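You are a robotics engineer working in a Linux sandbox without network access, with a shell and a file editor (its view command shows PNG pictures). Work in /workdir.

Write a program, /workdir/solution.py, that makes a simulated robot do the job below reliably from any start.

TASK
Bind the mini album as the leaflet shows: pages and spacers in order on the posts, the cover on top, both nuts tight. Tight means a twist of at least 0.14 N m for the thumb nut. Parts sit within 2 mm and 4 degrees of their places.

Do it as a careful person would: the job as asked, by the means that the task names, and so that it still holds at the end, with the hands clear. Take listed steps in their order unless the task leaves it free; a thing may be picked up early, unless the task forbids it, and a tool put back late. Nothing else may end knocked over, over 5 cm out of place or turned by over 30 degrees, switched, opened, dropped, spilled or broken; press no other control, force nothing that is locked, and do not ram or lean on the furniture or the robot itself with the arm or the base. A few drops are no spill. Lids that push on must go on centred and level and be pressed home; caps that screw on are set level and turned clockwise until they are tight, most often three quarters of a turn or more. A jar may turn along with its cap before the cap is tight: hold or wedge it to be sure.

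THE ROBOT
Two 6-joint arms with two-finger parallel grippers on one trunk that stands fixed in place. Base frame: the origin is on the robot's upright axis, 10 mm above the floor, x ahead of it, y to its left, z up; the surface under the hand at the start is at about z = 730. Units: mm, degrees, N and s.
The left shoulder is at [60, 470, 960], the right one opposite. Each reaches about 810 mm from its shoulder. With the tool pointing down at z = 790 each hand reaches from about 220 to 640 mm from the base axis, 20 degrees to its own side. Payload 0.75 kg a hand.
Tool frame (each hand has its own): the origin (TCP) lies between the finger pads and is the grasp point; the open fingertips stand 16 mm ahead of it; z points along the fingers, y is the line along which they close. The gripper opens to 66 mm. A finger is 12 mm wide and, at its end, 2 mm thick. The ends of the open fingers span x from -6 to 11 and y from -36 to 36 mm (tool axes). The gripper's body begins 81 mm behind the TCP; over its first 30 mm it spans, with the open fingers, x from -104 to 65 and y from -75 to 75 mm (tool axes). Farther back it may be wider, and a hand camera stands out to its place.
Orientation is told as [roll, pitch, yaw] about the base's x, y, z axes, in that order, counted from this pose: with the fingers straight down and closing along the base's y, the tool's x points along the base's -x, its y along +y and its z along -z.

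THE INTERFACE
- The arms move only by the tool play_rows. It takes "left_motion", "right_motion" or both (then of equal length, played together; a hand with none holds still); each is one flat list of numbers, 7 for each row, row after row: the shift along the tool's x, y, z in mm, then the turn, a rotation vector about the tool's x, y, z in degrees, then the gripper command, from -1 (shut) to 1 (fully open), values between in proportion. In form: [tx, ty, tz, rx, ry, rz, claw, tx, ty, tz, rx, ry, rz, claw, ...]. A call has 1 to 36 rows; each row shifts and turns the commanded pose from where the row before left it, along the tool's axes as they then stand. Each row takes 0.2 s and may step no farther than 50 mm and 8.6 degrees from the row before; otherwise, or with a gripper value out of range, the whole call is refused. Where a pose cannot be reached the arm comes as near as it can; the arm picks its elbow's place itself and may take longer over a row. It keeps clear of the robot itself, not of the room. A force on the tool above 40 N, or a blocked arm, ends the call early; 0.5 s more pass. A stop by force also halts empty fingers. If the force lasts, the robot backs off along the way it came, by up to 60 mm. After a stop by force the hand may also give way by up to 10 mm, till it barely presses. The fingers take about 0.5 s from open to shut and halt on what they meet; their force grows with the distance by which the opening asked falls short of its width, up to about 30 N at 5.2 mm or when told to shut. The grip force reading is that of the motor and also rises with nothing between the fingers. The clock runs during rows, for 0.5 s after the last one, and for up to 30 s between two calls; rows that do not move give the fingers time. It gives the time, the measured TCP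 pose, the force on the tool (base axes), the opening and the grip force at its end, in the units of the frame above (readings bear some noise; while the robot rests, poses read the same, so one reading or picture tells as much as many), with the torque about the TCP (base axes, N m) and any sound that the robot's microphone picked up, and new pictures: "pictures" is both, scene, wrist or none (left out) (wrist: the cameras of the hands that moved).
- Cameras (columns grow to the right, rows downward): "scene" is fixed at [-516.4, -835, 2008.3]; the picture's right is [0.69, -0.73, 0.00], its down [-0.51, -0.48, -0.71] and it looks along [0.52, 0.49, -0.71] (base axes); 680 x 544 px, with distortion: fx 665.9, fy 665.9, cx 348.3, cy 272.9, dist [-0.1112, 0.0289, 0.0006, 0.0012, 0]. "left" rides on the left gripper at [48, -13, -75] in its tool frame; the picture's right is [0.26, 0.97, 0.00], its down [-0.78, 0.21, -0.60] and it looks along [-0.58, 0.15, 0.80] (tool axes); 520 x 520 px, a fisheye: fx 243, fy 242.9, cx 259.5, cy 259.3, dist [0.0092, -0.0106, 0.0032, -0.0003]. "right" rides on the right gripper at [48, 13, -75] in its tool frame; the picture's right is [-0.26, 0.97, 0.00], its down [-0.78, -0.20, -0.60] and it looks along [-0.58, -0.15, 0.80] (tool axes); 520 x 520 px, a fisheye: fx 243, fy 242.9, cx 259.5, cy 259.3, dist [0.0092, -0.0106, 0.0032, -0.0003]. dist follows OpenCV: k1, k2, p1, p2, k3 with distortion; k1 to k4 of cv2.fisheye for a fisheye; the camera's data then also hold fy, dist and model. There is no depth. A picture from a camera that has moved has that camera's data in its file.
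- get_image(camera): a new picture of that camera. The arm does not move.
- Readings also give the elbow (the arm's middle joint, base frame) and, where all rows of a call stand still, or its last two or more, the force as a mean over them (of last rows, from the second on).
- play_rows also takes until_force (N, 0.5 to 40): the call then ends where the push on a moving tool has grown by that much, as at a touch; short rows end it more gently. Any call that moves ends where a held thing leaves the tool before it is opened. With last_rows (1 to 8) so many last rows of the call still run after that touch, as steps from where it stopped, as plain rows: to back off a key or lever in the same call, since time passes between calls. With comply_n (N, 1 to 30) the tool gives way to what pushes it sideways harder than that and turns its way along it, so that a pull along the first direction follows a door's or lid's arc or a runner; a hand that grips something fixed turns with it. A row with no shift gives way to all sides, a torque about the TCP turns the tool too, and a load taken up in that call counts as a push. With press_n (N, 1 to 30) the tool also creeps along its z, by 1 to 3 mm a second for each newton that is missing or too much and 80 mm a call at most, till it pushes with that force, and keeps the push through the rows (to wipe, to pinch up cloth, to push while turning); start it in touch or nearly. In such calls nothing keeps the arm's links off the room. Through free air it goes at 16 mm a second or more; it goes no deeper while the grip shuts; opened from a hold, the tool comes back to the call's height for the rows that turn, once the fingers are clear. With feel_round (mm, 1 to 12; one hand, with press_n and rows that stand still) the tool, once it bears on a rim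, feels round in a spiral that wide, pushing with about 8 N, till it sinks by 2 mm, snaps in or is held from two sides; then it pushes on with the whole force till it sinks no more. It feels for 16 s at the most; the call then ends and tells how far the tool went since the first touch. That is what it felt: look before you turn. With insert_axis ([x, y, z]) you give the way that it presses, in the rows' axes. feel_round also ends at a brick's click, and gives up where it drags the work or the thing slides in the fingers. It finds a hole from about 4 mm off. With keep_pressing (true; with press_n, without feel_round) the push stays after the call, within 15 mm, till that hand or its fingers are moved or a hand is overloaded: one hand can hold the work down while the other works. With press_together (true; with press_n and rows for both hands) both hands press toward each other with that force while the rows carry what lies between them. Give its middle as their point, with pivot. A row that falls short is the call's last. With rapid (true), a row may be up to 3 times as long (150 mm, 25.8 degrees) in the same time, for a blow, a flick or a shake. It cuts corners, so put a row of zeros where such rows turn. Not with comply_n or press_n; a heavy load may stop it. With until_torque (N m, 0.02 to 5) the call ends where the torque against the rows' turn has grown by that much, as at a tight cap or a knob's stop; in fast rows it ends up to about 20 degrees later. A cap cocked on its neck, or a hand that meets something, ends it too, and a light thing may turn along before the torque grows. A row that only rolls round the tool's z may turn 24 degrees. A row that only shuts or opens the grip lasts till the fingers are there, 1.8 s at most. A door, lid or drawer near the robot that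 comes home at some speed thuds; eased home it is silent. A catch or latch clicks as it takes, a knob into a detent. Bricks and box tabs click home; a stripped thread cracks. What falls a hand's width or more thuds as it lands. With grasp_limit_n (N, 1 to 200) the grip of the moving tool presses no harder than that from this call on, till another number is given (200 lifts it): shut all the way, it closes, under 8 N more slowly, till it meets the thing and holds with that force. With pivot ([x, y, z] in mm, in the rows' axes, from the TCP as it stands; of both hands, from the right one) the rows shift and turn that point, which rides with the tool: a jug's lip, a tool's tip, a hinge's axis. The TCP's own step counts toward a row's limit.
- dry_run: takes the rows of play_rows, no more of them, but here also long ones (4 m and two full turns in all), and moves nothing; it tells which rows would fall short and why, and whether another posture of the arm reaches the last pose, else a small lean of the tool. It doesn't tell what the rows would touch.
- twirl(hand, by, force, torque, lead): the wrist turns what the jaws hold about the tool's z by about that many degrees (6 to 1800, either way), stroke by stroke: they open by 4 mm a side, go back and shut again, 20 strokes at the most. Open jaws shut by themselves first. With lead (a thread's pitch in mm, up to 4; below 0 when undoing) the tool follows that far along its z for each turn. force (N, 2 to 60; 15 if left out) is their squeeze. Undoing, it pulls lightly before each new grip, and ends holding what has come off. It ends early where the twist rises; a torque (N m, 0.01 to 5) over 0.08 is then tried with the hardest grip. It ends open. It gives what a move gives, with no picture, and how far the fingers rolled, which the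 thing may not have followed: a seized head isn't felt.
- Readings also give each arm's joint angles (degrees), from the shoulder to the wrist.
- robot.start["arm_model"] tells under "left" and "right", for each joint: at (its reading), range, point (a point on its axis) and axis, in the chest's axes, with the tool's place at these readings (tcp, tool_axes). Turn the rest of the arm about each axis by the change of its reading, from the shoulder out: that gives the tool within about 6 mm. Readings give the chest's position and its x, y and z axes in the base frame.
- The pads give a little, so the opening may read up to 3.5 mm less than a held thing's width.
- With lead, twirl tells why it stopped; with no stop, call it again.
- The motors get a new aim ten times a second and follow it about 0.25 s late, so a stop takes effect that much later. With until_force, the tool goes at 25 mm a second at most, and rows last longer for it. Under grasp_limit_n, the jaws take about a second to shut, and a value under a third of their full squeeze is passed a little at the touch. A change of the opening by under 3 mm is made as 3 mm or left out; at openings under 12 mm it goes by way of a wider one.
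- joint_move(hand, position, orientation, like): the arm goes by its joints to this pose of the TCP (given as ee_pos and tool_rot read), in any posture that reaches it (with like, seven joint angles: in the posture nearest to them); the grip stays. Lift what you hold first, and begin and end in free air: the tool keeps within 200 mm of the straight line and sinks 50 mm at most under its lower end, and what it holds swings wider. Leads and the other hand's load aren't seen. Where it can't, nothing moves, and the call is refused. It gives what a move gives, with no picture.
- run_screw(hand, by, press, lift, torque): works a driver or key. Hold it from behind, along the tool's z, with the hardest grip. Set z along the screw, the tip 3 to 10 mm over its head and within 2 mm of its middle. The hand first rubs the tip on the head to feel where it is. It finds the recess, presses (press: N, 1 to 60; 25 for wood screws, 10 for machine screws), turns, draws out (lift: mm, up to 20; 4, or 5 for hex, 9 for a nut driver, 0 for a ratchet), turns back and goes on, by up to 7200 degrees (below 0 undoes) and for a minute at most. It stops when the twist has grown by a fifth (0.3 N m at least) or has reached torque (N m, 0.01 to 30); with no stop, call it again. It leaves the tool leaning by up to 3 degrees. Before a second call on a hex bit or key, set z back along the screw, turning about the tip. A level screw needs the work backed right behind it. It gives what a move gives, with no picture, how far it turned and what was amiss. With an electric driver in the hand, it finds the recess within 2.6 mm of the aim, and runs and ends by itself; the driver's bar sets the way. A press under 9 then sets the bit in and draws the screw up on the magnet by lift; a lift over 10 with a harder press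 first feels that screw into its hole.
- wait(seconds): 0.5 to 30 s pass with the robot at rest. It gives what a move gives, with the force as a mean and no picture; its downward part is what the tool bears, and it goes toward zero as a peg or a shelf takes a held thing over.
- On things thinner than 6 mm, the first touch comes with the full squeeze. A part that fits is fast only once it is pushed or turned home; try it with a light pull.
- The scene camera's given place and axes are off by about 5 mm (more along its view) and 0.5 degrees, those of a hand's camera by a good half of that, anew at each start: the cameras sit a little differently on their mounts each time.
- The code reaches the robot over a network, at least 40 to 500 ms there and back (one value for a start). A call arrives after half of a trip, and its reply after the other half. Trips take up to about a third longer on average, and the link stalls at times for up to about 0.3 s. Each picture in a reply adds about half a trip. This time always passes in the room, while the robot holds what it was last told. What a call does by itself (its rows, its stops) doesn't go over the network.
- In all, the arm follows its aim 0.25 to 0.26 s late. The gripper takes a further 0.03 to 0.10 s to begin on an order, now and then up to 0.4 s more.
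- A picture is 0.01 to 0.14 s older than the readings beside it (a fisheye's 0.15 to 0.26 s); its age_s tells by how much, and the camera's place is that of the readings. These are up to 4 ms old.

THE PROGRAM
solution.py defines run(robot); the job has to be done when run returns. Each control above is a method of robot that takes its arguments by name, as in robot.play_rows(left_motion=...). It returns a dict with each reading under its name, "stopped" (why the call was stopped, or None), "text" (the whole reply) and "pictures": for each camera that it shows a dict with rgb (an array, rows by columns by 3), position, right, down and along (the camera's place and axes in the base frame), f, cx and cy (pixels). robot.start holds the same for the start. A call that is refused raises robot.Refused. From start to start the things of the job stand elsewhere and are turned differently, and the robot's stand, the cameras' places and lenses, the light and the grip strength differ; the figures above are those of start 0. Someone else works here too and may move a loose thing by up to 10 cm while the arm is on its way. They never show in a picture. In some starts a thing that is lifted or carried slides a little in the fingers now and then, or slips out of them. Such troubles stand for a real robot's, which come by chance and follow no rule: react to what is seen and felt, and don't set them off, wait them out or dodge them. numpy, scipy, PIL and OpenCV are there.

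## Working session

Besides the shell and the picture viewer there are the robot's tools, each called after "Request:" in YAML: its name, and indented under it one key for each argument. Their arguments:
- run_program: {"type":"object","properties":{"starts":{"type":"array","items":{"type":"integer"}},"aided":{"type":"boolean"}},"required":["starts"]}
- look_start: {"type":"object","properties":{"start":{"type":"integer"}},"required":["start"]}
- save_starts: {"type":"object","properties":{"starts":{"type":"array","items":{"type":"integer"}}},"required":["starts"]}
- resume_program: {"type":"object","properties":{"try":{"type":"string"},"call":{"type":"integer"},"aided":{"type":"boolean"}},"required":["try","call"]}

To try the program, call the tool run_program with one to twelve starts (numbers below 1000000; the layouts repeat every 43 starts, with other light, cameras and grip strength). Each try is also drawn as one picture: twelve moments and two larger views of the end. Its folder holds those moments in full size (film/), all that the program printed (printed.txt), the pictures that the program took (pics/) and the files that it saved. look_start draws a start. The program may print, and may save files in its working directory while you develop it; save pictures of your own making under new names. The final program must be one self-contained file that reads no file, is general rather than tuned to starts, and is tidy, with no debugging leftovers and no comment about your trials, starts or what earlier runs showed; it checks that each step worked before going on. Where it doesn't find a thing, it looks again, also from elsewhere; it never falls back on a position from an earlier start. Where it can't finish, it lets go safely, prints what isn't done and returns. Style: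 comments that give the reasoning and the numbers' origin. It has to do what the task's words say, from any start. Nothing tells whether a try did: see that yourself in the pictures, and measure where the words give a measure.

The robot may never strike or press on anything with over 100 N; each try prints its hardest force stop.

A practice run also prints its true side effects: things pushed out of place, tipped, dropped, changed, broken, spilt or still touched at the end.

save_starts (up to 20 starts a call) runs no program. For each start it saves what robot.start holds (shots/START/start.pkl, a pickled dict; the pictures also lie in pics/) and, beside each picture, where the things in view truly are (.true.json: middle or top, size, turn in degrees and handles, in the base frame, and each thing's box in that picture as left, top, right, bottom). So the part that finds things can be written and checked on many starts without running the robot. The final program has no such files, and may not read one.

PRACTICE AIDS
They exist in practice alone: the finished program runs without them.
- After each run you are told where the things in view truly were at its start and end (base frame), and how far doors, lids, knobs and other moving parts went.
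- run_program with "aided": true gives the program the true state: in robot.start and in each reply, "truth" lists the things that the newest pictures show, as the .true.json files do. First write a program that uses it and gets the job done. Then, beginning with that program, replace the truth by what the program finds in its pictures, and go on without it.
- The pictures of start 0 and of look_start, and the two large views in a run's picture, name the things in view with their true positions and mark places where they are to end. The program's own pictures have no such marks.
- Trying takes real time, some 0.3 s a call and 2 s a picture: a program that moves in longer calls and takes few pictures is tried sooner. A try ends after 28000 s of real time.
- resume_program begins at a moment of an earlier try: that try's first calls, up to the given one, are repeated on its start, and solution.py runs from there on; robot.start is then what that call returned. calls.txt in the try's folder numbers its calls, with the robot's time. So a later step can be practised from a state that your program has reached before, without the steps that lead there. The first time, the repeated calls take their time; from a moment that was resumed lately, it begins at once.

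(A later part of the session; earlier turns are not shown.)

```bash
cd /workdir && cat src/e_arm.py src/f_bench.py
```

```text
# ---------------------------------------------------------------- the arms

class Trouble(Exception):
    """A step did not work."""


# The tip frame lies between the fingertips, 16 mm ahead of the TCP.  Its z runs back up the
# fingers, the fingers close along its y, and the camera is on its -x side.
TIP = pose(0, 0, 16) @ rot_y(180)
MOUNT = {"left": from_six([48, -13, -75, -31.09, -23.88, 72.46]),
         "right": from_six([48, 13, -75, -25.82, -33.42, 100.78])}
# Links, from the arm model and the readings: shoulder to elbow, elbow to wrist, wrist to TCP.
UPPER_ARM, FOREARM, HAND = (59.55, 0.0, 300.0), 300.0, 199.75
LOWEST = np.array([-170, -100, 14, -170, 12, -168.0])      # joint ranges less a margin, and short of
HIGHEST = np.array([170, 66.5, 165, 170, 122, 168.0])      # a straight elbow or wrist
STIFFNESS = np.repeat([4.5, 2.2], 3)                       # N m for a degree that a joint is held back
BACKLASH = 0.07                                            # degrees either way, motor to link
CLEAR_HEIGHT = 55.0                                        # fingertips over the mat; nuts on the album reach 35
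SWING_HEIGHT = 105.0                                       # a long part that is turned must clear the deck
PARKED = {"left": (350, 390, 960, -45), "right": (350, -390, 960, 45)}     # x, y, z, yaw (base frame)


def lift_for(tip):
    """How far a hand has to rise to travel.  Leaning by over 25 degrees, its camera hangs low."""
    return max(0, CLEAR_HEIGHT + 80 * max(0, tip[2, 0] - 0.42) - tip[2, 3])


class Arm:
    """One arm, steered in the mat frame.

    The readings come from the motors and are some degrees off, so every picture in which the mat
    is found refines a model of these errors (a Kalman filter); what the model leaves unexplained
    in the newest picture is kept as `anchor` for the moves that follow it.
    """

    def __init__(self, robot, hand):
        self.robot, self.hand, self.side = robot, hand, 1 if hand == "left" else -1
        self.shoulder = np.array([60.0, 470.0 * self.side, 960.0])
        self.camera = inv(MOUNT[hand]) @ TIP
        self.mat, self.anchor = np.eye(4), np.eye(4)
        # Errors: the mat's pose (6), joint zeros (6), sag (3), backlash (1), camera mount (6).
        self.errors = np.zeros(22)
        self.doubt = np.diag(np.square([40, 40, 25, 0.05, 0.05, 6, 1, 0.6, 1, 2.5, 2, 3,
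                                        0.3, 0.8, 0.3, 0.5, 0.5, 0.5, 0.5, 0.2, 0.2, 0.2]))
        self.claw, self.q, self.slack = 1.0, None, np.zeros(6)
        self.read(robot.start)
        self.asked, self.gain = self.q.copy(), 0.7          # the joint angles that the motors aim for
        self.trail = np.zeros((2, 6))
        self.held = self.in_hand = self.held_gap = self.taken_at = None
        self.other, self.parked = None, False

    # ---- kinematics

    def links(self, q):
        """Base-frame poses of the six joints (each turning about its own axis) and of the tip."""
        s, m, out = -self.side, pose(*self.shoulder), []
        for step in (rot_z(s * q[0]), rot_y(q[1]), pose(*UPPER_ARM, turn=(0, q[2], 0)),
                     pose(0, 0, FOREARM, (0, 0, s * q[3])), rot_y(q[4]), rot_z(s * q[5]),
                     pose(0, 0, HAND) @ TIP):
            m = m @ step
            out.append(m)
        return out

    def chain(self, q):
        return self.links(q)[-1]

    def jacobian(self, q):
        """The tip's shift (mm) and turn (degrees) in its own axes for a degree of each joint."""
        *joints, tip = self.links(q)
        axes = np.array([m[:3, 1] if k in (1, 2, 4) else -self.side * m[:3, 2] for k, m in enumerate(joints)])
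        levers = tip[:3, 3] - np.array([m[:3, 3] for m in joints])
        return np.vstack([(np.radians(np.cross(axes, levers)) @ tip[:3, :3]).T, (axes @ tip[:3, :3]).T])

    def unchain(self, tip):
        """Joint angles for a base-frame pose of the tip, elbow up (straight where it's too far)."""
        tool, s, upper = tip @ inv(TIP), -self.side, norm(UPPER_ARM)
        w = tool[:3, 3] - HAND * tool[:3, 2] - self.shoulder
        bend = np.arccos(np.clip((w @ w - upper ** 2 - FOREARM ** 2) / (2 * upper * FOREARM), -1, 1))
        lean = np.arctan2(norm(w[:2]), w[2]) - np.arctan2(FOREARM * np.sin(bend), upper + FOREARM * np.cos(bend))
        crank = np.arctan2(UPPER_ARM[0], UPPER_ARM[2])
        swing, lean, bend = np.degrees([np.arctan2(w[1], w[0]), lean - crank, bend + crank])
        r = rot_y(-lean - bend) @ rot_z(-swing) @ tool
        wrist = np.degrees([s * np.arctan2(r[1, 2], r[0, 2]), np.arccos(np.clip(r[2, 2], -1, 1)),
                            s * np.arctan2(r[2, 1], -r[2, 0])])
        return np.r_[s * swing, lean, bend, wrist]

    @staticmethod
    def loads(q):
        """Gravity's moments on shoulder, elbow and wrist, each about 1 with the arm stretched out."""
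        a, b, c = np.sin(np.radians([q[1] + 11, q[1] + q[2], q[1] + q[2] + q[4]]))
        return a + 0.6 * b + 0.15 * c, b + 0.25 * c, c

    def bending(self, q, slack):
        """The matrix that takes errors[6:16] to the links' angles less the motors'."""
        return np.c_[np.eye(6), np.eye(6)[:, [1, 2, 4]] * self.loads(q), slack]

    def modelled(self, q, slack):
        true = q + slack + self.bending(q, slack) @ self.errors[6:16]
        return inv(self.mat @ from_six(self.errors[:6])) @ self.chain(true) @ from_six(self.errors[16:])

    @property
    def tip(self):
        """Where the tip frame is now."""
        return self.modelled(self.q, self.slack) @ self.anchor

    def joints_for(self, tip):
        base = self.mat @ from_six(self.errors[:6]) @ tip @ inv(from_six(self.errors[16:]) @ self.anchor)
        true = self.unchain(base)
        return true - self.bending(true, np.zeros(6)) @ self.errors[6:16]

    def room(self, tip):
        """Degrees left to the nearest joint limit at a pose; below zero it is out of reach."""
        q = self.joints_for(tip)
        return min((q - LOWEST).min(), (HIGHEST - q).min())

    def from_base(self, m):
        return inv(self.mat @ from_six(self.errors[:6])) @ m

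    def bearing(self, point):
        """The direction from the shoulder to a point."""
        x, y = point[:2] - self.from_base(pose(*self.shoulder))[:2, 3]
        return np.degrees(np.arctan2(y, x))

    def stretch(self, points):
        """The distance from the shoulder to points, seen from above."""
        return norm(points[..., :2] - self.from_base(pose(*self.shoulder))[:2, 3], axis=-1)

    # ---- readings and pictures

    def read(self, reply):
        """Take in a reply.  The joint angles come in steps of 0.1, so the TCP's pose refines them."""
        self.reply, h = reply, self.hand
        q = np.delete(np.array(reply[h + "_joint angles"], float), 2)
        roll, pitch, yaw = reply[h + "_tool_rot"]
        tip = pose(*reply[h + "_ee_pos"]) @ rot_z(yaw) @ rot_y(pitch) @ rot_x(roll) @ pose(0, 0, -16)
        weight = 1 / np.repeat([0.15, 0.05], 3)
        rows = self.jacobian(q) * weight[:, None]
        q += np.linalg.solve(rows.T @ rows + np.eye(6) / 0.03 ** 2,
                             rows.T @ (to_six(inv(self.chain(q)) @ tip) * weight))
        if self.q is not None:
            turned_by = np.where(abs(q - self.q) > 0.05, q - self.q, 0)
            self.slack = np.clip(self.slack - turned_by, -BACKLASH, BACKLASH)
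        self.q, self.gap = q, reply[h + "_finger_gap"]

    def picture(self):
        if self.hand not in self.reply["pictures"]:
            self.reply = dict(self.reply, pictures=self.robot.get_image(camera=self.hand)["pictures"])
        view = View(self.reply["pictures"][self.hand], self.gap, self.camera)
        self.reply = dict(self.reply, pictures={})
        return view

    def learn(self, tip):
        """Refine the model from a pose of the tip that a picture gave."""
        prior = self.errors.copy()
        for _ in range(3):
            guess = self.modelled(self.q, self.slack)
            r, p = guess[:3, :3], guess[:3, 3]
            by_mat = -np.block([[r.T, np.radians(r.T @ np.cross(np.eye(3), p).T)], [0 * r, r.T]])
            slope = np.c_[by_mat, self.jacobian(self.q) @ self.bending(self.q, self.slack), np.eye(6)]
            noise = np.diag(np.repeat([0.5, 0.12], 3) ** 2)
            gain = self.doubt @ slope.T @ inv(slope @ self.doubt @ slope.T + noise)
            self.errors = prior + gain @ (to_six(inv(guess) @ tip) + slope @ (self.errors - prior))
        self.doubt -= gain @ slope @ self.doubt
        self.anchor = inv(self.modelled(self.q, self.slack)) @ tip

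    def look(self, hidden=()):
        """A picture with the mat found in it.  `hidden`: corners of the things that cover the mat."""
        view = self.picture()
        guess, pivot = self.camera @ inv(self.tip), self.tip[:3, 3]
        bare = view.masked(guess, hidden)
        fit = Fit(bare, guess, MAT_SHAPE, (2, 2, 2, 0.5, 0.5, 0.5), pivot)
        for spread in ((3, 3, 3, 1, 1, 1), (12, 12, 8, 3, 3, 3)):
            if fit.least < 0.65:
                seen = rough_fit(bare, guess, MAT_SHAPE, spread, pivot, reach=4 * spread[0] + 4)
                fit = max(fit, Fit(bare, seen, MAT_SHAPE, spread, pivot), key=lambda f: f.count)
        view.placed = fit.least > 0.45 and fit.count > 50
        if view.placed:
            self.learn(inv(fit.seen) @ self.camera)
        view.mat = self.camera @ inv(self.tip)
        return view

    # ---- moving

    def friction(self, q):
        """Per joint: how far it sags from its aim, and how far it trails it in either direction."""
        load = self.loads(q)[0]
        return (np.array([0, 0.95 * load - 0.55, 0, 0, 0, 0]),
                np.array([0.15, 0.55 + 0.47 * abs(load), 0.4, 0.2, 0.25, 0.15]))

    def send(self, aims, still=0, picture=False, **options):
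        """Play rows that take the motors' aim through these joint angles, then `still` rows of rest."""
        rows, at = [], self.chain(self.asked) @ inv(TIP)
        for aim in aims:
            goal = self.chain(aim) @ inv(TIP)
            whole = to_six(inv(at) @ goal)
            parts = int(max(norm(whole[:3]) / 48, norm(whole[3:]) / 8.4)) + 1
            for left in range(parts, 0, -1):
                step = to_six(inv(at) @ goal) / left
                step = np.r_[step[:3].round(1), step[3:].round(2)]      # as the robot takes them
                at = at @ from_six(step)
                rows.append([*step, self.claw])
            self.asked = np.array(aim)
        self.play(rows + self.rest(still), picture, **options)

    def rest(self, count):
        return [[0.0] * 6 + [self.claw]] * count

    def play(self, rows, picture=False, **options):
        """Play rows.  A picture is a little older than its readings, so a row of rest goes before it."""
        rows, self.parked = rows + self.rest(picture), False
        for k in range(0, len(rows), 36):
            if picture and k + 36 >= len(rows):
                options["pictures"] = "wrist"
            options[self.hand + "_motion"] = np.ravel(rows[k:k + 36]).tolist()
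            self.read(self.robot.play_rows(**options))
            self.other.read(self.reply)
            if self.reply["stopped"]:                           # a stop resets the aims of both hands
                self.other.forget_aim()
            if self.reply["stopped"] or any("out of reach" in key for key in self.reply):
                self.forget_aim()
                why = self.reply["stopped"] or "out of reach"
                if "torque grew" not in why:
                    raise Trouble(f"the {self.hand} arm was stopped ({why})")

    def forget_aim(self):
        """After the robot has moved by itself its aim is unsure; the next moves will show it."""
        self.asked, self.gain = self.q - self.friction(self.q)[0], 0.7

    def follow(self, path, free=True, **options):
        """Move the joints along a path, each aimed ahead by as much as its friction holds it back."""
        aims, aim, last, way = [], self.asked.copy(), self.q.copy(), np.zeros(6)
        for q in path:
            sag, band = self.friction(q)
            go = (abs(q - last) > 0.05) | ((q - last) * way > 0)
            way[go], last[go] = np.sign(q - last)[go], q[go]
            aim[go] = (q - sag + band * way + np.where(way > 0, *self.trail))[go]
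            aims.append(aim.copy())
        self.send(aims, **options)
        if free:                       # what is left over shows how the aim and the friction truly stand
            over = np.clip(self.q - last, -2, 2) * abs(way)
            self.asked += self.gain * over
            self.trail -= 0.2 * np.clip(over, -0.6, 0.6) * [way > 0, way < 0]
            self.gain = max(0.25, self.gain / 2)

    def move(self, *tips, step=35.0, **options):
        """Go through these poses of the tip on straight lines, `step` mm in each row at the most."""
        path, q, at = [], self.q, self.tip
        for tip in tips:
            if self.room(tip) < -3:
                raise Trouble("a pose is out of reach")
            goal = self.joints_for(tip)
            goal += BACKLASH * np.sign(goal - q - self.slack)
            a, b = self.chain(q), self.chain(goal)
            rows = int(max(norm(tip[:3, 3] - at[:3, 3]) / step, abs(goal - q).max() / 9,
                           norm(to_six(inv(a) @ b)[3:]) / 7.5)) + 1
            for share in np.arange(1, rows) / rows:
                between = self.chain(q + share * (goal - q))
                between[:3, 3] = a[:3, 3] + share * (b[:3, 3] - a[:3, 3])
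                path.append(np.clip(self.unchain(between), LOWEST - 2, HIGHEST + 3))
            path.append(goal)
            q, at = goal, tip
        before = path[-2] if len(path) > 1 else self.q      # ease in, or the arm overshoots
        path[-1:] = [q + share * (before - q) for share in (0.35, 0.1, 0)]
        self.follow(path, **options)

    def settle(self, goal, near, tries=4, points=((0, 0, 0),), above=1.5):
        """Nudge the hand till its `points` lie within `near` mm of their places, seen from above.

        The joints stick and slip by about a millimetre, so this goes by trial.  The wrist takes
        most of a nudge toward or from the shoulder, as it slips the least.  Returns the nudges made.
        """
        for count in range(tries + 1):
            miss = apply(goal, points) - apply(self.tip, points)
            if count == tries or (norm(miss[:, :2], axis=1).max() < near and miss[:, 2].mean() > -above):
                return count
            shift, turn = miss.mean(0), to_six(goal @ inv(self.tip))[3:]
            shift[:2] = 0.7 * shift[:2] + 0.3 * np.clip(shift[:2] / near, -1, 1)
            shift[2] = min(0, 0.7 * shift[2])
            out = rot_z(self.bearing(goal[:3, 3]))[:3, 0]
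            turn = turn * [0.3, 0.3, 1] + np.cross(out, UP) * 0.6 * np.degrees(shift @ out / (HAND + 16))
            step = np.linalg.solve(self.jacobian(self.q), (np.array([shift, turn]) @ self.tip[:3, :3]).ravel())
            self.send([self.asked + step / 2, self.asked + step])
< truncated lines 285-308 >
... = int(abs(angle) / 23.9) + 1
        step = round(angle / count, 2)
        self.asked[5] -= self.side * step * count
        self.play(self.rest(wait) + [[0.0] * 5 + [step, self.claw]] * count, **options)

    @property
    def rolled(self):
        """How far clockwise the hand stands from the middle of its range."""
        return -self.side * self.q[5]

    @property
    def twist(self):
        """The torque with which the upright hand turns clockwise."""
        return self.reply[self.hand + "_ft_torque"][2]

    def grip(self, gap, still=3, **options):
        """Open or shut the fingers to a gap in mm (with no rows of rest: during the next move)."""
        self.claw = float(np.clip(gap / 33 - 1, -1, 1))
        self.send([], still, **options)

    def travel(self, *tips, **options):
        """Go to the first pose over the things on the mat, then through the others."""
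        ends = self.tip, tips[0]
        swings = isinstance(self.held, Part) and abs(wrap(yaw_of(ends[1]) - yaw_of(ends[0]))) > 40
        lifts = [SWING_HEIGHT - m[2, 3] if swings else lift_for(m) for m in ends]
        self.move(*[raised(m, lift) for m, lift in zip(ends, lifts) if lift > 1], *tips, **options)

    def park(self):
        x, y, z, yaw = PARKED[self.hand]
        if not self.parked:
            self.travel(self.from_base(pose(x, y, z) @ rot_z(yaw)), step=48)
        self.parked = True


# ---------------------------------------------------------------- what lies where

CELL = 2.0
GRID = np.stack(np.meshgrid(np.arange(-520, 520, CELL), np.arange(-400, 420, CELL)), -1)
# The robot's deck begins behind this base x and is this high (with a margin).  The leaflet stands
# beyond this y of the mat and leans back.
DECK_X, DECK_TOP, LEAFLET_Y = 182.0, 836.0, 222.0
# Places (x toward the arm's own side, y, z) from which a hand camera overlooks the mat.
OUTLOOKS = ((200, -20, 170), (110, -90, 130), (180, 70, 140), (340, -50, 140), (40, -40, 170), (330, 80, 140))


def cells(points):
    ij = np.rint((points[..., :2] - GRID[0, 0]) / CELL).astype(np.int32)
    return np.clip(ij, 0, np.array(GRID.shape[1::-1]) - 1)


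def height_at(relief, points):
    ij = cells(np.asarray(points))
    return relief[ij[..., 1], ij[..., 0]]


def widened(image, margin):
    """A map in which all that is high or marked is wider by a margin (or by one in x and one in y)."""
    size = 2 * np.ceil(np.broadcast_to(margin, 2) / CELL).astype(int) + 1
    return cv2.dilate(image, np.ones(size[::-1], np.uint8))


def footprints(bodies, margin):
    marks = np.zeros(GRID.shape[:2], np.uint8)
    for body in bodies:
        cv2.fillConvexPoly(marks, cv2.convexHull(cells(body)), 1)
    return widened(marks, margin) > 0


@lru_cache
def hand_points(gap):
    """Points on the outside of the fingers and of the gripper's body, in the tip frame."""
    finger = [[x, gap / 2 + y, z] for z in (0, 6, 12, 20, 30, 43, 60)
              for x in (-8 - 0.2 * z, -3, 2 + 0.36 * z) for y in (0, 1 + 0.25 * z, 2 + 0.5 * z)]
    body = [[x, y, z] for x, z in ((-65, 93), (-25, 93), (25, 93), (104, 123), (104, 200), (-65, 200))
            for y in ((0, 40, 75) if abs(x) < 30 else (0, 30))]
    half = np.array(finger + body)
    return np.vstack([half, half * [1, -1, 1]])


def headroom(relief, tip, gap):
    """How far the hand could sink from a pose before it meets anything."""
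    points = apply(tip, hand_points(gap))
    return (points[:, 2] - height_at(relief, points)).min()


class Bench:
    """The two arms, and all that is known of the things on the mat."""

    def __init__(self, robot):
        self.arms = [Arm(robot, hand) for hand in ("left", "right")]
        self.arms[0].other, self.arms[1].other = self.arms[::-1]
        self.parts, self.nuts = kit_parts(), []
        self.back = self.parts[0]
        self.seats = {self.back: np.eye(4)}       # what is bound so far, and its pose on the back cover

    def calibrate(self, arm):
        """Find how the camera sits on the hand and where the mat lies; return that view."""
        arm.other.park()
        mount = None
        for x, y, z in ((380, 150, 960), (330, 220, 1000), (430, 120, 930), (400, 260, 1020)):
            arm.move(pose(x, y * arm.side, z) @ rot_z(-90 * arm.side), picture=True)
            view = arm.picture()
            if mount is None:
                mount = fit_fingers(view, arm.camera)
                if mount is None:
                    continue
                arm.camera = view.hand = arm.camera @ from_six(mount)
            fit = find_mat(view, arm.camera @ inv(arm.tip))
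            if fit.least > 0.55 and fit.count > 120:
                mat = arm.tip @ inv(arm.camera) @ fit.seen
                arm.mat, view.mat = levelled(mat, mat[2, 3]), fit.seen
                arm.learn(inv(fit.seen) @ arm.camera)
                note('mat', arm.hand, fit.share, fit.least, fit.count, to_six(mat))
                return view
        raise Trouble("the mat was not found")

    def look(self, arm):
        """A view from where the hand is.  What it holds is measured anew, then masked."""
        held = arm.held
        if held:
            if arm.gap < arm.held_gap - 5:
                raise Trouble(f"the {held.name} slipped out of the fingers")
            held.pose = arm.tip @ arm.in_hand
        view = arm.look(corners(self.parts + self.nuts))
        if held:
            arm.in_hand = held_nut(view, arm.in_hand) if held in self.nuts else held_part(view, held, arm.in_hand)
            held.pose = arm.tip @ arm.in_hand
            view = view.masked(view.mat @ held.pose, [body * 1.03 for body in held.bodies])
        return view

    def outlooks(self, near):
        """Views of the mat from one place after another, those beside the point `near` first."""
        places = [(arm, pose(-x * arm.side, y, z)) for x, y, z in OUTLOOKS for arm in self.arms]
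        for arm, place in sorted(places, key=lambda p: norm(p[1][:2, 3] + [30 * p[0].side, 0] - near[:2])):
            tips = [place @ rot_z(arm.bearing(place[:3, 3]) - 15 * arm.side) @ rot_y(-lean) for lean in (10, 30)]
            yield from self.view_from(arm, tips)

    def view_from(self, arm, tips):
        """A list with the view from the first of these poses that the hand can take, or an empty one."""
        relief = self.relief()
        for tip in tips:
            if arm.room(tip) > 0 and arm.room(raised(tip, lift_for(tip))) > 0 and headroom(relief, tip, 66) > 15:
                arm.other.park()
                arm.grip(66, 0)
                arm.travel(tip, picture=True)
                view = self.look(arm)
                return [view] if view.placed else []
        return []

    def close_views(self, point, distance, turns):
        """Views of a point from several sides, by the nearer arm."""
        arm = min(self.arms, key=lambda a: a.stretch(point))
        for turn in turns:
            yield from self.view_from(arm, [pose(*point) @ rot_z(arm.bearing(point) + share * turn * arm.side)
                                            @ rot_y(-lean) @ pose(0, 0, distance + lean / 2)
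                                            for share in (1, 0.5) for lean in (0, 15, 30, 42)])

    # ---- loose things

    def locate(self, view, thing):
        """Whether a thing is seen about where it was; its pose is then refined."""
        if thing in self.nuts:
            found, score = shift_nut(view, view.mat, thing.pose)
            if score > 0.5:
                thing.pose = found
            return score > 0.2
        for spread in ((4, 4, 0, 0, 0, 3), (5, 5, 3, 4, 2, 4), (4, 4, 8, 12, 4, 3)):
            fit = fit_part(view, thing, view.mat @ thing.pose, spread)
            note('  locate', thing.name, fit.share, fit.least, fit.count, to_six(inv(view.mat @ thing.pose) @ fit.seen))
            if fit.share > 0.6 and fit.least > 0.5 and fit.count > 25:
                thing.pose = inv(view.mat) @ fit.seen
                return True
        return False

    def find(self, view, part):
        """Whether a loose part is seen anywhere in a view."""
        if self.locate(view, part):
            return True
        fit = find_part(view, part, [other for other in self.parts if other is not part], (0, PAD_TOP))
        note('  find', part.name, fit.share, fit.least, fit.count, to_six(inv(view.mat) @ fit.seen))
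        if fit.share > 0.7 and fit.least > 0.55 and fit.count > 35:
            part.pose = inv(view.mat) @ fit.seen
            return True
        return False

    def search(self, part, views=()):
        """Look for a part in the views at hand, then from over its last place, then from elsewhere."""
        point = part.pose[:3, 3]
        for view in chain(views, self.close_views(point, 100, [-20]), self.outlooks(point)):
            if self.find(view, part):
                return
        raise Trouble(f"the {part.name} was not found")

    def search_nuts(self, views=(), near=(0, 100)):
        """Find the loose nuts anew.  Glare can hide one in a view, so the views' scores add up."""
        self.nuts, scores, sure = self.nuts_on, {}, []
        covered = self.parts[-1] in self.seats                  # then a nut may have been dropped on the album
        hidden = corners(self.nuts) + (self.tabs if covered else corners(self.parts))
        ground, wooden = self.relief(self.nuts + self.parts * (not covered)), self.risers + corners(self.parts)
        for view in chain(views, self.outlooks(np.array(near))):
            for middle, score in nut_spots(view.masked(view.mat, hidden), ground, wooden):
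                nut = next((nut for nut in scores if norm((nut.middle - middle)[:2]) < 16), None) or Nut(middle)
                if score > scores.get(nut, 0):
                    nut.set(middle, UP)
                scores[nut] = scores.get(nut, 0) + score - 0.2
            sure = [nut for nut in sorted(scores, key=scores.get, reverse=True) if scores[nut] > 0.45]
            if len(self.nuts + sure) >= 2:
                break
        self.nuts += sure
        note('  nuts', [(nut.middle, round(scores.get(nut, 0), 2)) for nut in self.nuts])

    def examine(self, nut):
        """Find how a loose nut lies: it may be tilted, on its side or upside down."""
        views = list(self.close_views(nut.middle, 50, (45, -60, -10)))
        middle, axis, score = fit_nut(views, nut.middle) if len(views) > 1 else (None, None, 0)
        note('  examine', len(views), middle, axis, score)
        if score < 0.55 or any(norm((other.middle - middle)[:2]) < 14 for other in self.nuts if other is not nut):
            self.nuts.remove(nut)
            raise Trouble("a nut is not where it was")
        if abs(axis[2]) > 0.97:                         # the fit is good to some 8 degrees
            axis = UP * np.sign(axis[2])
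            around = height_at(self.relief([nut]), middle + box((-3, -3, 0), (3, 3, 0))) + NUT_TOP / 2
            middle[2] = around[abs(around - middle[2]).argmin()]
        nut.set(middle, axis)

    # ---- the album

    @property
    def layers(self):
        """The back cover and what is on its posts."""
        return [part for part in self.parts if part in self.seats]

    @property
    def nuts_on(self):
        return [nut for nut in self.nuts if nut in self.seats]

    @property
    def tabs(self):
        return [apply(part.pose, part.bodies[1]) for part in self.parts if part.tab is not None]

    def set_album(self, back):
        back = levelled(back, self.back.pose[2, 3])
        for thing, seat in self.seats.items():
            thing.pose = back @ seat

    def locate_album(self, view, anywhere=False):
        """Whether the album is seen.  Its top layer has play, so the posts have the last word."""
        top = self.layers[-1]
        seat, guess = self.seats[top], view.mat @ top.pose
        for spread in [(4, 4, 0, 0, 0, 3), (7, 7, 1.5, 1.5, 1, 6)] + [None] * anywhere:
            if not spread:
                loose = [part for part in self.parts if part not in self.seats]
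                guess = find_part(view, top, loose, [top.pose[2, 3]]).seen
            nuts = [apply(self.seats[nut], nut.bodies[0]) for nut in self.nuts_on]
            fit = fit_part(view.masked(guess @ inv(seat), nuts), top, guess, spread or (2, 2, 1, 1, 1, 1))
            if fit.share > 0.6 and fit.least > 0.4 and fit.count > 20:
                break
        else:
            note('  album not seen', fit.share, fit.least, fit.count)
            return False
        seen = fit.seen @ inv(seat)
        if not self.nuts_on:
            seen = Fit(view, seen, post_outlines(inv(seen)[:3, 3], seat[2, 3] + THICK),
                       (0.3, 0.3, 0.01, 0.01, 0.01, 0.25), np.array([0, HOLE_Y, 0]), (2.5, 2, 1.5)).seen
        note('  album', fit.share, fit.least, to_six(inv(view.mat @ self.back.pose) @ seen))
        self.set_album(inv(view.mat) @ seen)
        return True

    def search_album(self):
        """Look for the album and return the view that shows it."""
        point = self.layers[-1].pose[:3, 3]
        for view in chain(self.close_views(point, 70, (-30, 10)), self.outlooks(point)):
            if self.locate_album(view, anywhere=True):
                return view
        raise Trouble("the album was not found")

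    # ---- free room

    @property
    def risers(self):
        """Boxes round the blocks on which the kit's layers lie."""
        return [apply(part.slot, box((*-part.half * [0.8, 1], 0), (*part.half * [0.8, 1], 0)))
                for part in self.parts[1:]]

    def relief(self, without=()):
        """A map of the heights of all that stands on and round the mat."""
        relief = np.full(GRID.shape[:2], -MAT_THICK, np.float32)
        bodies = [box((*-MAT_HALF, 0), (*MAT_HALF, 0)),
                  box((*PAD_MIDDLE - PAD_HALF, 0), (*PAD_MIDDLE + PAD_HALF, PAD_TOP))]
        bodies += self.risers + corners(thing for thing in self.parts + self.nuts if thing not in without)
        for body in sorted(bodies, key=lambda b: b[:, 2].max()):
            cv2.fillConvexPoly(relief, cv2.convexHull(cells(body)), float(body[:, 2].max()))
        beyond = GRID[..., 1] - LEAFLET_Y
        relief[beyond > 0] = 40 + 2.5 * beyond[beyond > 0]
        base = np.mean([inv(arm.from_base(np.eye(4))) for arm in self.arms], 0)
        relief[GRID @ base[0, :2] + base[0, 3] < DECK_X] = DECK_TOP - base[2, 3]
        return relief

    def free_places(self, half, margin, without):
        """Level places for a thing of this half size, with a margin for the fingers."""
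        relief, ground = self.relief(without), self.relief(self.parts + self.nuts)
        ground[footprints(self.risers, 2)] = -1
        free = (widened(relief, np.add(half, margin)) < ground + 1) & (ground >= 0)
        free &= -widened(-ground, np.add(half, 8)) > ground - 1
        free &= widened(relief, 80) < 60                         # the hand's body needs room beside the deck
        return np.dstack([GRID, ground])[::2, ::2][free[::2, ::2]]
```

```bash
cd /workdir && sed -n 280,310p src/e_arm.py; cat src/g_job.py src/i_run.py src/z_dev.py
```

```text
            shift[2] = min(0, 0.7 * shift[2])
            out = rot_z(self.bearing(goal[:3, 3]))[:3, 0]
            turn = turn * [0.3, 0.3, 1] + np.cross(out, UP) * 0.6 * np.degrees(shift @ out / (HAND + 16))
            step = np.linalg.solve(self.jacobian(self.q), (np.array([shift, turn]) @ self.tip[:3, :3]).ravel())
            self.send([self.asked + step / 2, self.asked + step])

    def sink(self, depth, **options):
        """Lower the aim straight down from where it is, which keeps a nudged hand on its line."""
        down = self.chain(self.q)[:3, :3] @ self.tip[2, :3] * -depth
        steps = np.linspace(0, 1, 3 + int(abs(depth) / 2))[1:]
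        self.send([self.unchain(pose(*down * share) @ self.chain(self.asked)) for share in steps], **options)

    def press(self, force):
        """Bear down on what the tip touches.  It doesn't slide if each joint is aimed ahead by what it gives."""
        levers = np.degrees(self.jacobian(self.q)[:3].T @ -self.tip[2, :3]) / 1000
        sag, band = self.friction(self.q)
        aim = self.q - sag + band * np.tanh(levers / 0.2) + force * levers / STIFFNESS
        self.send(np.linspace(self.asked, aim, 5)[1:])

    def dither(self, size, **options):
        """Circle the wrist a few times, by up to `size` degrees (3.8 mm a degree, less its friction)."""
        k = np.arange(1, 15)
        swing = size * np.minimum(0.4 + 0.055 * k, (14 - k) / 2) * np.exp(0.4j * np.pi * k)
        unturn = -np.cos(np.radians(self.q[4]))                 # the forearm's roll also turns the hand
        self.send([self.asked + [0, 0, 0, s.imag, s.real, unturn * s.imag] for s in swing], **options)

    def roll(self, angle, wait=0, **options):
        """Turn the hand clockwise about its axis, after `wait` rows for the fingers."""
        count = int(abs(angle) / 23.9) + 1
        step = round(angle / count, 2)
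        self.asked[5] -= self.side * step * count


# ---------------------------------------------------------------- taking and putting down

PAD_X = -2.7                       # the pads' middle lies this far to the camera's side of the hand's axis
DROP = 6.0                         # fingertips that reach below a thing keep it this far off the floor
EASY_STRETCH = 545.0               # from the shoulder; the upright hand reaches 595


class Grasp:
    """A way to hold a thing.

    tip: the tip's pose in the thing's frame; width: what the fingers close on; near: how well the
    hand has to be placed; give: how much higher it may stay where the floor is in the way;
    way_in: from how far behind and above it comes.
    """

    def __init__(self, tip, width, cost, near=1.5, give=0.0, way_in=(0, 12)):
        self.tip, self.width, self.cost, self.near, self.give, self.way_in = tip, width, cost, near, give, way_in
        self.gap = min(width + 16, 66)

    def at(self, place, ground, drop=0.0):
        """The tip's pose with the thing at a place, or as much as `drop` above it."""
        tip = place @ self.tip
        return raised(tip, np.clip(-headroom(ground, tip, self.gap), 0, max(self.give, drop)))

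    def before(self, tip):
        back, up = self.way_in
        return pose(*-back * unit(tip[:2, 0]), up) @ tip


def edge_grasps(part):
    """Grasps across a part's middle, where a push on both posts is balanced.

    Leaning adds reach.  Sideways it lifts one fingertip, so the other needs room below the part.
    """
    tab = 7.0 * (part.tab == 0)
    return [Grasp(pose(0, -tab / 2, -2.5 - abs(tip) / 4) @ rot_z(flip) @ rot_x(tip) @ rot_y(-lean) @ pose(-PAD_X),
                  part.width + tab, lean + 4 * abs(tip), near=1.5 - tab / 14, give=3.5 + lean / 10 - abs(tip) / 4)
            for flip in (0, 180) for lean in (0, 8, 16, 24, 30) for tip in (0, -3.5, 3.5, -7, 7)]


def tab_grasps(part):
    """Grasps on the ends of a page's tab.  The hand can lean back, so it reaches much farther."""
    if part.tab is None:
        return []
    return [Grasp(pose(part.tab, -25.5, 1) @ rot_z(90) @ rot_y(-lean) @ pose(-2), 40.0, lean, near=1.2,
                  give=2.0, way_in=(10, 8))
            for lean in (30, 36, 42, 48)]


def nut_grasps():
    """Grasps on a nut's head from all round it, and on its two ends for one that lies beside a wall."""
    pads = pose(-PAD_X, 0, -4.5)
    return ([Grasp(pose(z=8.5) @ rot_z(turn) @ rot_y(-lean) @ pads, NUT_WIDTH, min(abs(lean), 45) / 2,
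                   give=2.5, way_in=(0, 18))
             for turn in range(0, 360, 10) for lean in range(-160, 161, 5)]
            + [Grasp(pose(z=NUT_TOP / 2) @ rot_z(turn) @ rot_x(way) @ pads, NUT_TOP, 90, give=2.5, way_in=(0, 18))
               for turn in range(0, 360, 5) for way in (90, -90)])


def turning_grasps():
    """Grasps with a nut on the hand's axis, or as near to it as the pads safely hold it."""
    return [Grasp(rot_z(turn) @ pose(1, 0, 3), NUT_WIDTH, 0, near=1.0, way_in=(0, 17)) for turn in range(0, 360, 20)]


class Handler(Bench):
    """Picking things up and putting them down."""

    def effort(self, arm, tip, gap, relief):
        """The cost of a pose of the hand: infinite if out of reach or in collision."""
        if tilt_of(tip) > 56 or headroom(relief, tip, gap) < -0.5:
            return np.inf
        room = min(arm.room(tip), arm.room(raised(tip, lift_for(tip))) + 2)
        if room < 0:
            return np.inf
        cramped = max(0, -headroom(relief, tip, gap + 8))
        askew = 60 * abs(tip[2, 1]) + 2 * max(0, tilt_of(tip) - 42)
        return max(0, 15 - room) + abs(arm.joints_for(tip)[5]) / 20 + 2 * min(cramped, 10) + askew

    def plan(self, thing, grasps, goals, arms=None, without=()):
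        """The best (arm, grasp, goal) to take a thing somewhere, or None.

        goals(arm, grasp) gives pairs of a cost and a pose of the thing, the cheapest first.
        """
        relief, ground = self.relief([thing, *without]), self.relief(self.parts + self.nuts)
        picks = [(grasp.cost + self.effort(arm, grasp.at(thing.pose, relief), grasp.gap, relief), arm, grasp)
                 for grasp in grasps for arm in arms or self.arms]
        least, best = np.inf, None
        for cost, arm, grasp in sorted(picks, key=lambda pick: pick[0]):
            for extra, goal in goals(arm, grasp) if cost < least else ():
                if cost + extra >= least:
                    break
                total = cost + extra + self.effort(arm, grasp.at(goal, ground, DROP), grasp.gap, relief)
                if total < least:
                    least, best = total, (arm, grasp, goal)
        note('  plan', thing.name, least, best and (best[0].hand, to_six(thing.pose @ best[1].tip), to_six(best[2])))
        return best

    def pick(self, arm, thing, grasp):
        """Take a thing, looking at it twice on the way in case it has been moved."""
        arm.other.park()
        arm.grip(grasp.gap, 0)
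        arm.travel(raised(grasp.before(thing.pose @ grasp.tip), 35), picture=True)
        for last in (False, True):
            if not self.locate(self.look(arm), thing):
                raise Trouble(f"the {thing.name} is not where it was")
            relief = self.relief([thing])
            tip = grasp.at(thing.pose, relief)
            if not last:
                arm.move(grasp.before(tip), step=15, picture=True)
        arm.settle(grasp.before(tip), grasp.near, above=4)
        if grasp.give and headroom(relief, tip, grasp.gap) < 0.5:      # it lies flat: the fingertips have to touch
            arm.move(raised(tip, -1.5), step=5, free=False)
        else:
            arm.move(tip, step=5)
        arm.settle(tip, grasp.near + 0.7, 2)
        note('  at', to_six(inv(tip) @ arm.tip))
        self.close(arm, thing, grasp.width, picture=True)
        arm.held, arm.held_gap, arm.taken_at = thing, arm.gap, arm.tip
        arm.in_hand = inv(arm.tip) @ thing.pose
        self.look(arm)
        arm.move(raised(arm.tip, 25), step=12)

    def close(self, arm, thing, width, **options):
        arm.grip(0, 4, **options)
        if not width - 4 < arm.gap < width + 2:              # the pads give by up to 3.5 mm
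            raise Trouble(f"the fingers did not close on the {thing.name} ({arm.gap} mm)")

    def release(self, arm, by=12):
        """Open the fingers and lift the hand clear."""
        if arm.held:
            arm.held.pose, arm.held = arm.tip @ arm.in_hand, None
        arm.grip(arm.gap + by)
        arm.move(raised(arm.tip, 15), raised(arm.tip, max(30, lift_for(arm.tip))), step=15, picture=True)

    def put(self, arm, place):
        """Lay the held thing down."""
        thing = arm.held
        arm.travel(raised(place, 25) @ inv(arm.in_hand), picture=True)
        self.look(arm)
        tip = place @ inv(arm.in_hand)
        tip = raised(tip, np.clip(-headroom(self.relief([thing]), tip, arm.gap), 0, DROP))
        arm.move(tip, step=8, free=False)
        arm.settle(tip, 5, 2)
        self.release(arm)
        if thing in self.parts:
            thing.pose = levelled(thing.pose, place[2, 3])
            self.search(thing, [self.look(arm)])

    def handy_places(self, arm, without, half=(NUT_R, NUT_R), margin=16):
        """Some free places with their costs, those that an arm reaches best first."""
        places = self.free_places(half, margin, without)
        costs = np.maximum(arm.stretch(places) - EASY_STRETCH, 0) * 2 + abs(arm.stretch(places) - 450) / 10
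        costs += np.maximum(abs(places[:, :2]) + half + 30 - MAT_HALF, 0).sum(1) / 2        # away from the rim
        chosen = []
        while len(chosen) < 50 and np.isfinite(costs).any():
            k = costs.argmin()
            chosen.append((costs[k], pose(*places[k])))
            costs[norm(places - places[k], axis=1) < 25] = np.inf
        return chosen

    def carry(self, thing, plan):
        if not plan:
            raise Trouble(f"the {thing.name} is out of reach")
        arm, grasp, place = plan
        self.pick(arm, thing, grasp)
        self.put(arm, place)

    def relay(self, part):
        """Bring a part that no hand can take straight to its place nearer, or make room for that."""
        def plan(without):
            places = {arm: self.handy_places(arm, [part, *without], part.half + [0, 5], (4, 8)) for arm in self.arms}
            return self.plan(part, edge_grasps(part) + tab_grasps(part), lambda arm, _: places[arm], without=without)

        direct = plan([])
        roomy = direct or plan(self.nuts)
        if roomy is direct:
            self.carry(part, direct)
        else:
            self.make_room(part, roomy[2][:3, 3])

    def make_room(self, part, place):
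        """Move the nut that is most in the way of a part's place, if possible off the mat's free middle."""
        def clearance(point):
            return (abs(point - place)[:2] - part.half).max()

        nut = min(self.nuts, key=lambda n: clearance(n.middle))
        arm = min(self.arms, key=lambda a: a.stretch(nut.middle))
        self.examine(nut)
        places = [(cost + 30 * (abs(spot[:2, 3] - [0, -50]) < (130, 60)).all(), spot)
                  for cost, spot in self.handy_places(arm, [nut]) if clearance(spot[:3, 3]) > 48]
        self.shift(nut, sorted(places, key=lambda p: p[0]))

    def shift(self, nut, places):
        """Move a nut to one of some places, and stand it as near to upright as the hand can lean."""
        def goals(arm, grasp):
            stands = min((rot_y(-lean) @ inv(grasp.tip) for lean in sorted(range(-40, 46, 5), key=abs)),
                         key=lambda m: round(tilt_of(m)))
            amiss = tilt_of(stands)                         # let go within 20 degrees, it rights itself
            for cost, place in places:
                for turn in (0, -35, 35, -70, 70):
                    goal = rot_z(arm.bearing(place[:3, 3]) + turn) @ stands
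                    goal[:3, 3] = place[:3, 3] + UP * nut_height(amiss) - goal[:3, 2] * NUT_TOP / 2
                    yield cost + np.interp(amiss, (0, 20, 21, 100, 180), (0, 60, 160, 180, 500)), goal

        self.carry(nut, self.plan(nut, nut_grasps(), goals))


# ---------------------------------------------------------------- the whole job

ATTEMPTS = 6                       # troubles in a row, with nothing gained, before giving up


class Job(Binder):
    """The steps in their order, taken up again after a trouble."""

    def undone(self):
        nuts = 2 - sum(nut.tight for nut in self.nuts_on)
        return ([f"the {part.name} is not on the posts" for part in self.parts if part not in self.seats]
                + [f"{nuts} of the 2 nuts not tight"] * (nuts > 0))

    def work(self):
        if len(self.layers) == 1 and not self.on_posts(self.parts[1]):
            self.lay_back_cover()
        for part in self.parts:
            if part not in self.seats:
                self.add_layer(part)
        for arm in self.arms:
            self.add_nut(arm)
        self.check_album()

    def check_album(self):
        """See the album, and each nut that should be on it."""
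        views = [self.search_album()]
        for nut in self.nuts_on:
            place = nut.pose
            if not any(self.locate(view, nut) and apart(nut.pose, place) < 4
                       for view in chain(views, self.close_views(nut.middle, 50, (45, -45)))):
                del self.seats[nut]
                raise Trouble("a nut is not on its post")

    def let_go(self):
        """Free both hands and lift them.  What is still held goes back to where it was taken."""
        for arm in self.arms:
            if arm.held and arm.gap < 2:
                lost, arm.held = arm.held, None
                lost.pose = levelled(lost.pose, height_at(self.relief([lost]), lost.pose[:3, 3]))
            if not arm.held:
                if arm.claw < -0.9 and arm.gap > 2:
                    arm.grip(arm.gap + 12)
                if lift_for(arm.tip) > 1:
                    arm.move(raised(arm.tip, lift_for(arm.tip)), step=15)
        for arm in self.arms:
            if arm.held:
                arm.other.park()
                try:
                    arm.travel(raised(arm.taken_at, 25), step=25)
                    arm.move(raised(arm.taken_at, 2), step=8, free=False)
                finally:
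                    self.release(arm)

    def recover(self):
        """Look anew for what the next step needs."""
        self.let_go()
        if len(self.layers) == 1:
            self.search(self.back)
        else:
            self.check_album()
        if len(self.layers) < len(self.parts):
            self.search(self.parts[len(self.layers)])
        if len(self.nuts) < 2:
            self.search_nuts()


def run(robot):
    job, surveyed, attempts, trouble = Job(robot), False, 0, None
    while attempts < ATTEMPTS:
        before = job.undone()
        try:
            if surveyed:
                job.recover()
            else:
                job.survey()
            surveyed = True
            job.work()
            trouble = None
            break
        except (Trouble, robot.Refused) as error:
            note('TROUBLE', error, [f.name for f in traceback.extract_tb(error.__traceback__)])
            trouble, attempts = error, attempts + 1 if job.undone() == before else 1
            print(f"Trying again: {error}.")
    try:
        job.let_go()
        for arm in job.arms:
            arm.park()
    except (Trouble, robot.Refused) as error:
        print(f"The hands could not be drawn back: {error}.")
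    if trouble:
        print("Not done:", "; ".join(job.undone() + [str(trouble)]) + ".")
    else:
        print("The album is bound and both nuts are tight.")


# ======== DEV OVERLAY
import pickle, sys, time, traceback
np.set_printoptions(suppress=True, precision=2, linewidth=220)
VIEWS, CALLS, NOTES = [], [], []
def note(*a):
    NOTES.append(f"[c{len(CALLS)} v{len(VIEWS)-1}] " + " ".join(f"{x:.2f}" if isinstance(x, (float, np.floating)) else str(x) for x in a))
class Spy:
    def __init__(s, r): s._r = r; s.start = r.start; s.Refused = r.Refused; s.last = r.start
    def __getattr__(s, n):
        f = getattr(s._r, n)
        def g(**k):
            r = f(**k); s.last = r
            CALLS.append((n, k, {a: b for a, b in r.items() if a != 'pictures'}))
            odd = [x for x in r if not x.startswith(('left_', 'right_', 'chest', 'left joints', 'right joints')) and x not in ('time', 'stopped', 'text', 'pictures', 'truth', 'taken')]
            if r.get('stopped') or odd: note('   !!', n, r.get('stopped'), {x: r[x] for x in odd})
            return r
        return g
_picture = Arm.picture
def picture(self):
    v = _picture(self); f = sys._getframe(1); st = []
    while f and f.f_code.co_name != 'run': st.append(f.f_code.co_name); f = f.f_back
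    v.info = dict(hand=self.hand, call=len(CALLS), stack=st[::-1], q=self.q.copy(), guess=self.tip, truth=getattr(self.robot, 'last', {}).get('truth'))
    v.fits = []
    if len(VIEWS) > 12: VIEWS[-12] = slim(VIEWS[-12])
    VIEWS.append(v); return v
Arm.picture = picture
_fit = Fit.__init__
def fit_init(self, view, seen, shape, *a, **k):
    _fit(self, view, seen, shape, *a, **k)
    if hasattr(view, 'fits') and hasattr(self, 'trace'): view.fits.append(dict(px=self.trace.pixels.astype(np.float32), found=self.found, share=self.share, seen=self.seen, mat=shape is MAT_SHAPE))
Fit.__init__ = fit_init
def slim(v):
    if isinstance(v, dict): return v
    return dict(v.info, lens=v.lens, gap=v.gap, cam=v.hand, mat=v.mat, fits=v.fits, placed=getattr(v, 'placed', None))
SNAPS = {}
def snap(s):
    things = s.parts + s.nuts
    SNAPS[len(CALLS)] = pickle.dumps(dict(
        arms=[{k: (things.index(v) if k == 'held' and v is not None else v) for k, v in a.__dict__.items() if k not in ('robot', 'reply', 'other')} for a in s.arms],
        things=[{k: v for k, v in t.__dict__.items() if k not in ('shape', 'bodies', 'views')} for t in things],
        seats={things.index(t): v for t, v in s.seats.items()}))
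def restore(s, blob):
    d = pickle.loads(blob); s.nuts = [Nut(np.zeros(3)) for _ in d['things'][7:]]; things = s.parts + s.nuts
    for t, x in zip(things, d['things']): t.__dict__.update(x)
    for a, x in zip(s.arms, d['arms']): a.__dict__.update(x); a.held = None if a.held is None else things[a.held]
    s.seats = {things[k]: v for k, v in d['seats'].items()}
    return s
def snapped(name):
    f = getattr(Binder, name, None)
    def g(s, *a, **k):
        snap(s); note('#', name); r = f(s, *a, **k); snap(s); return r
    if f: setattr(Binder, name, g)
for _n in ('lay_back_cover', 'add_layer', 'add_nut', 'screw', 'tighten', 'thread'): snapped(_n)
_run = run
def run(robot):
    t = time.process_time()
    try: _run(Spy(robot))
    except BaseException: note(traceback.format_exc()); print(traceback.format_exc()[-600:])
    finally:
        note('cpu', time.process_time() - t)
        open('notes.txt', 'w').write('\n'.join(NOTES) + '\n')
        pickle.dump(dict(views=[slim(v) for v in VIEWS], calls=CALLS, snaps=SNAPS), open('log.pkl', 'wb'))
```

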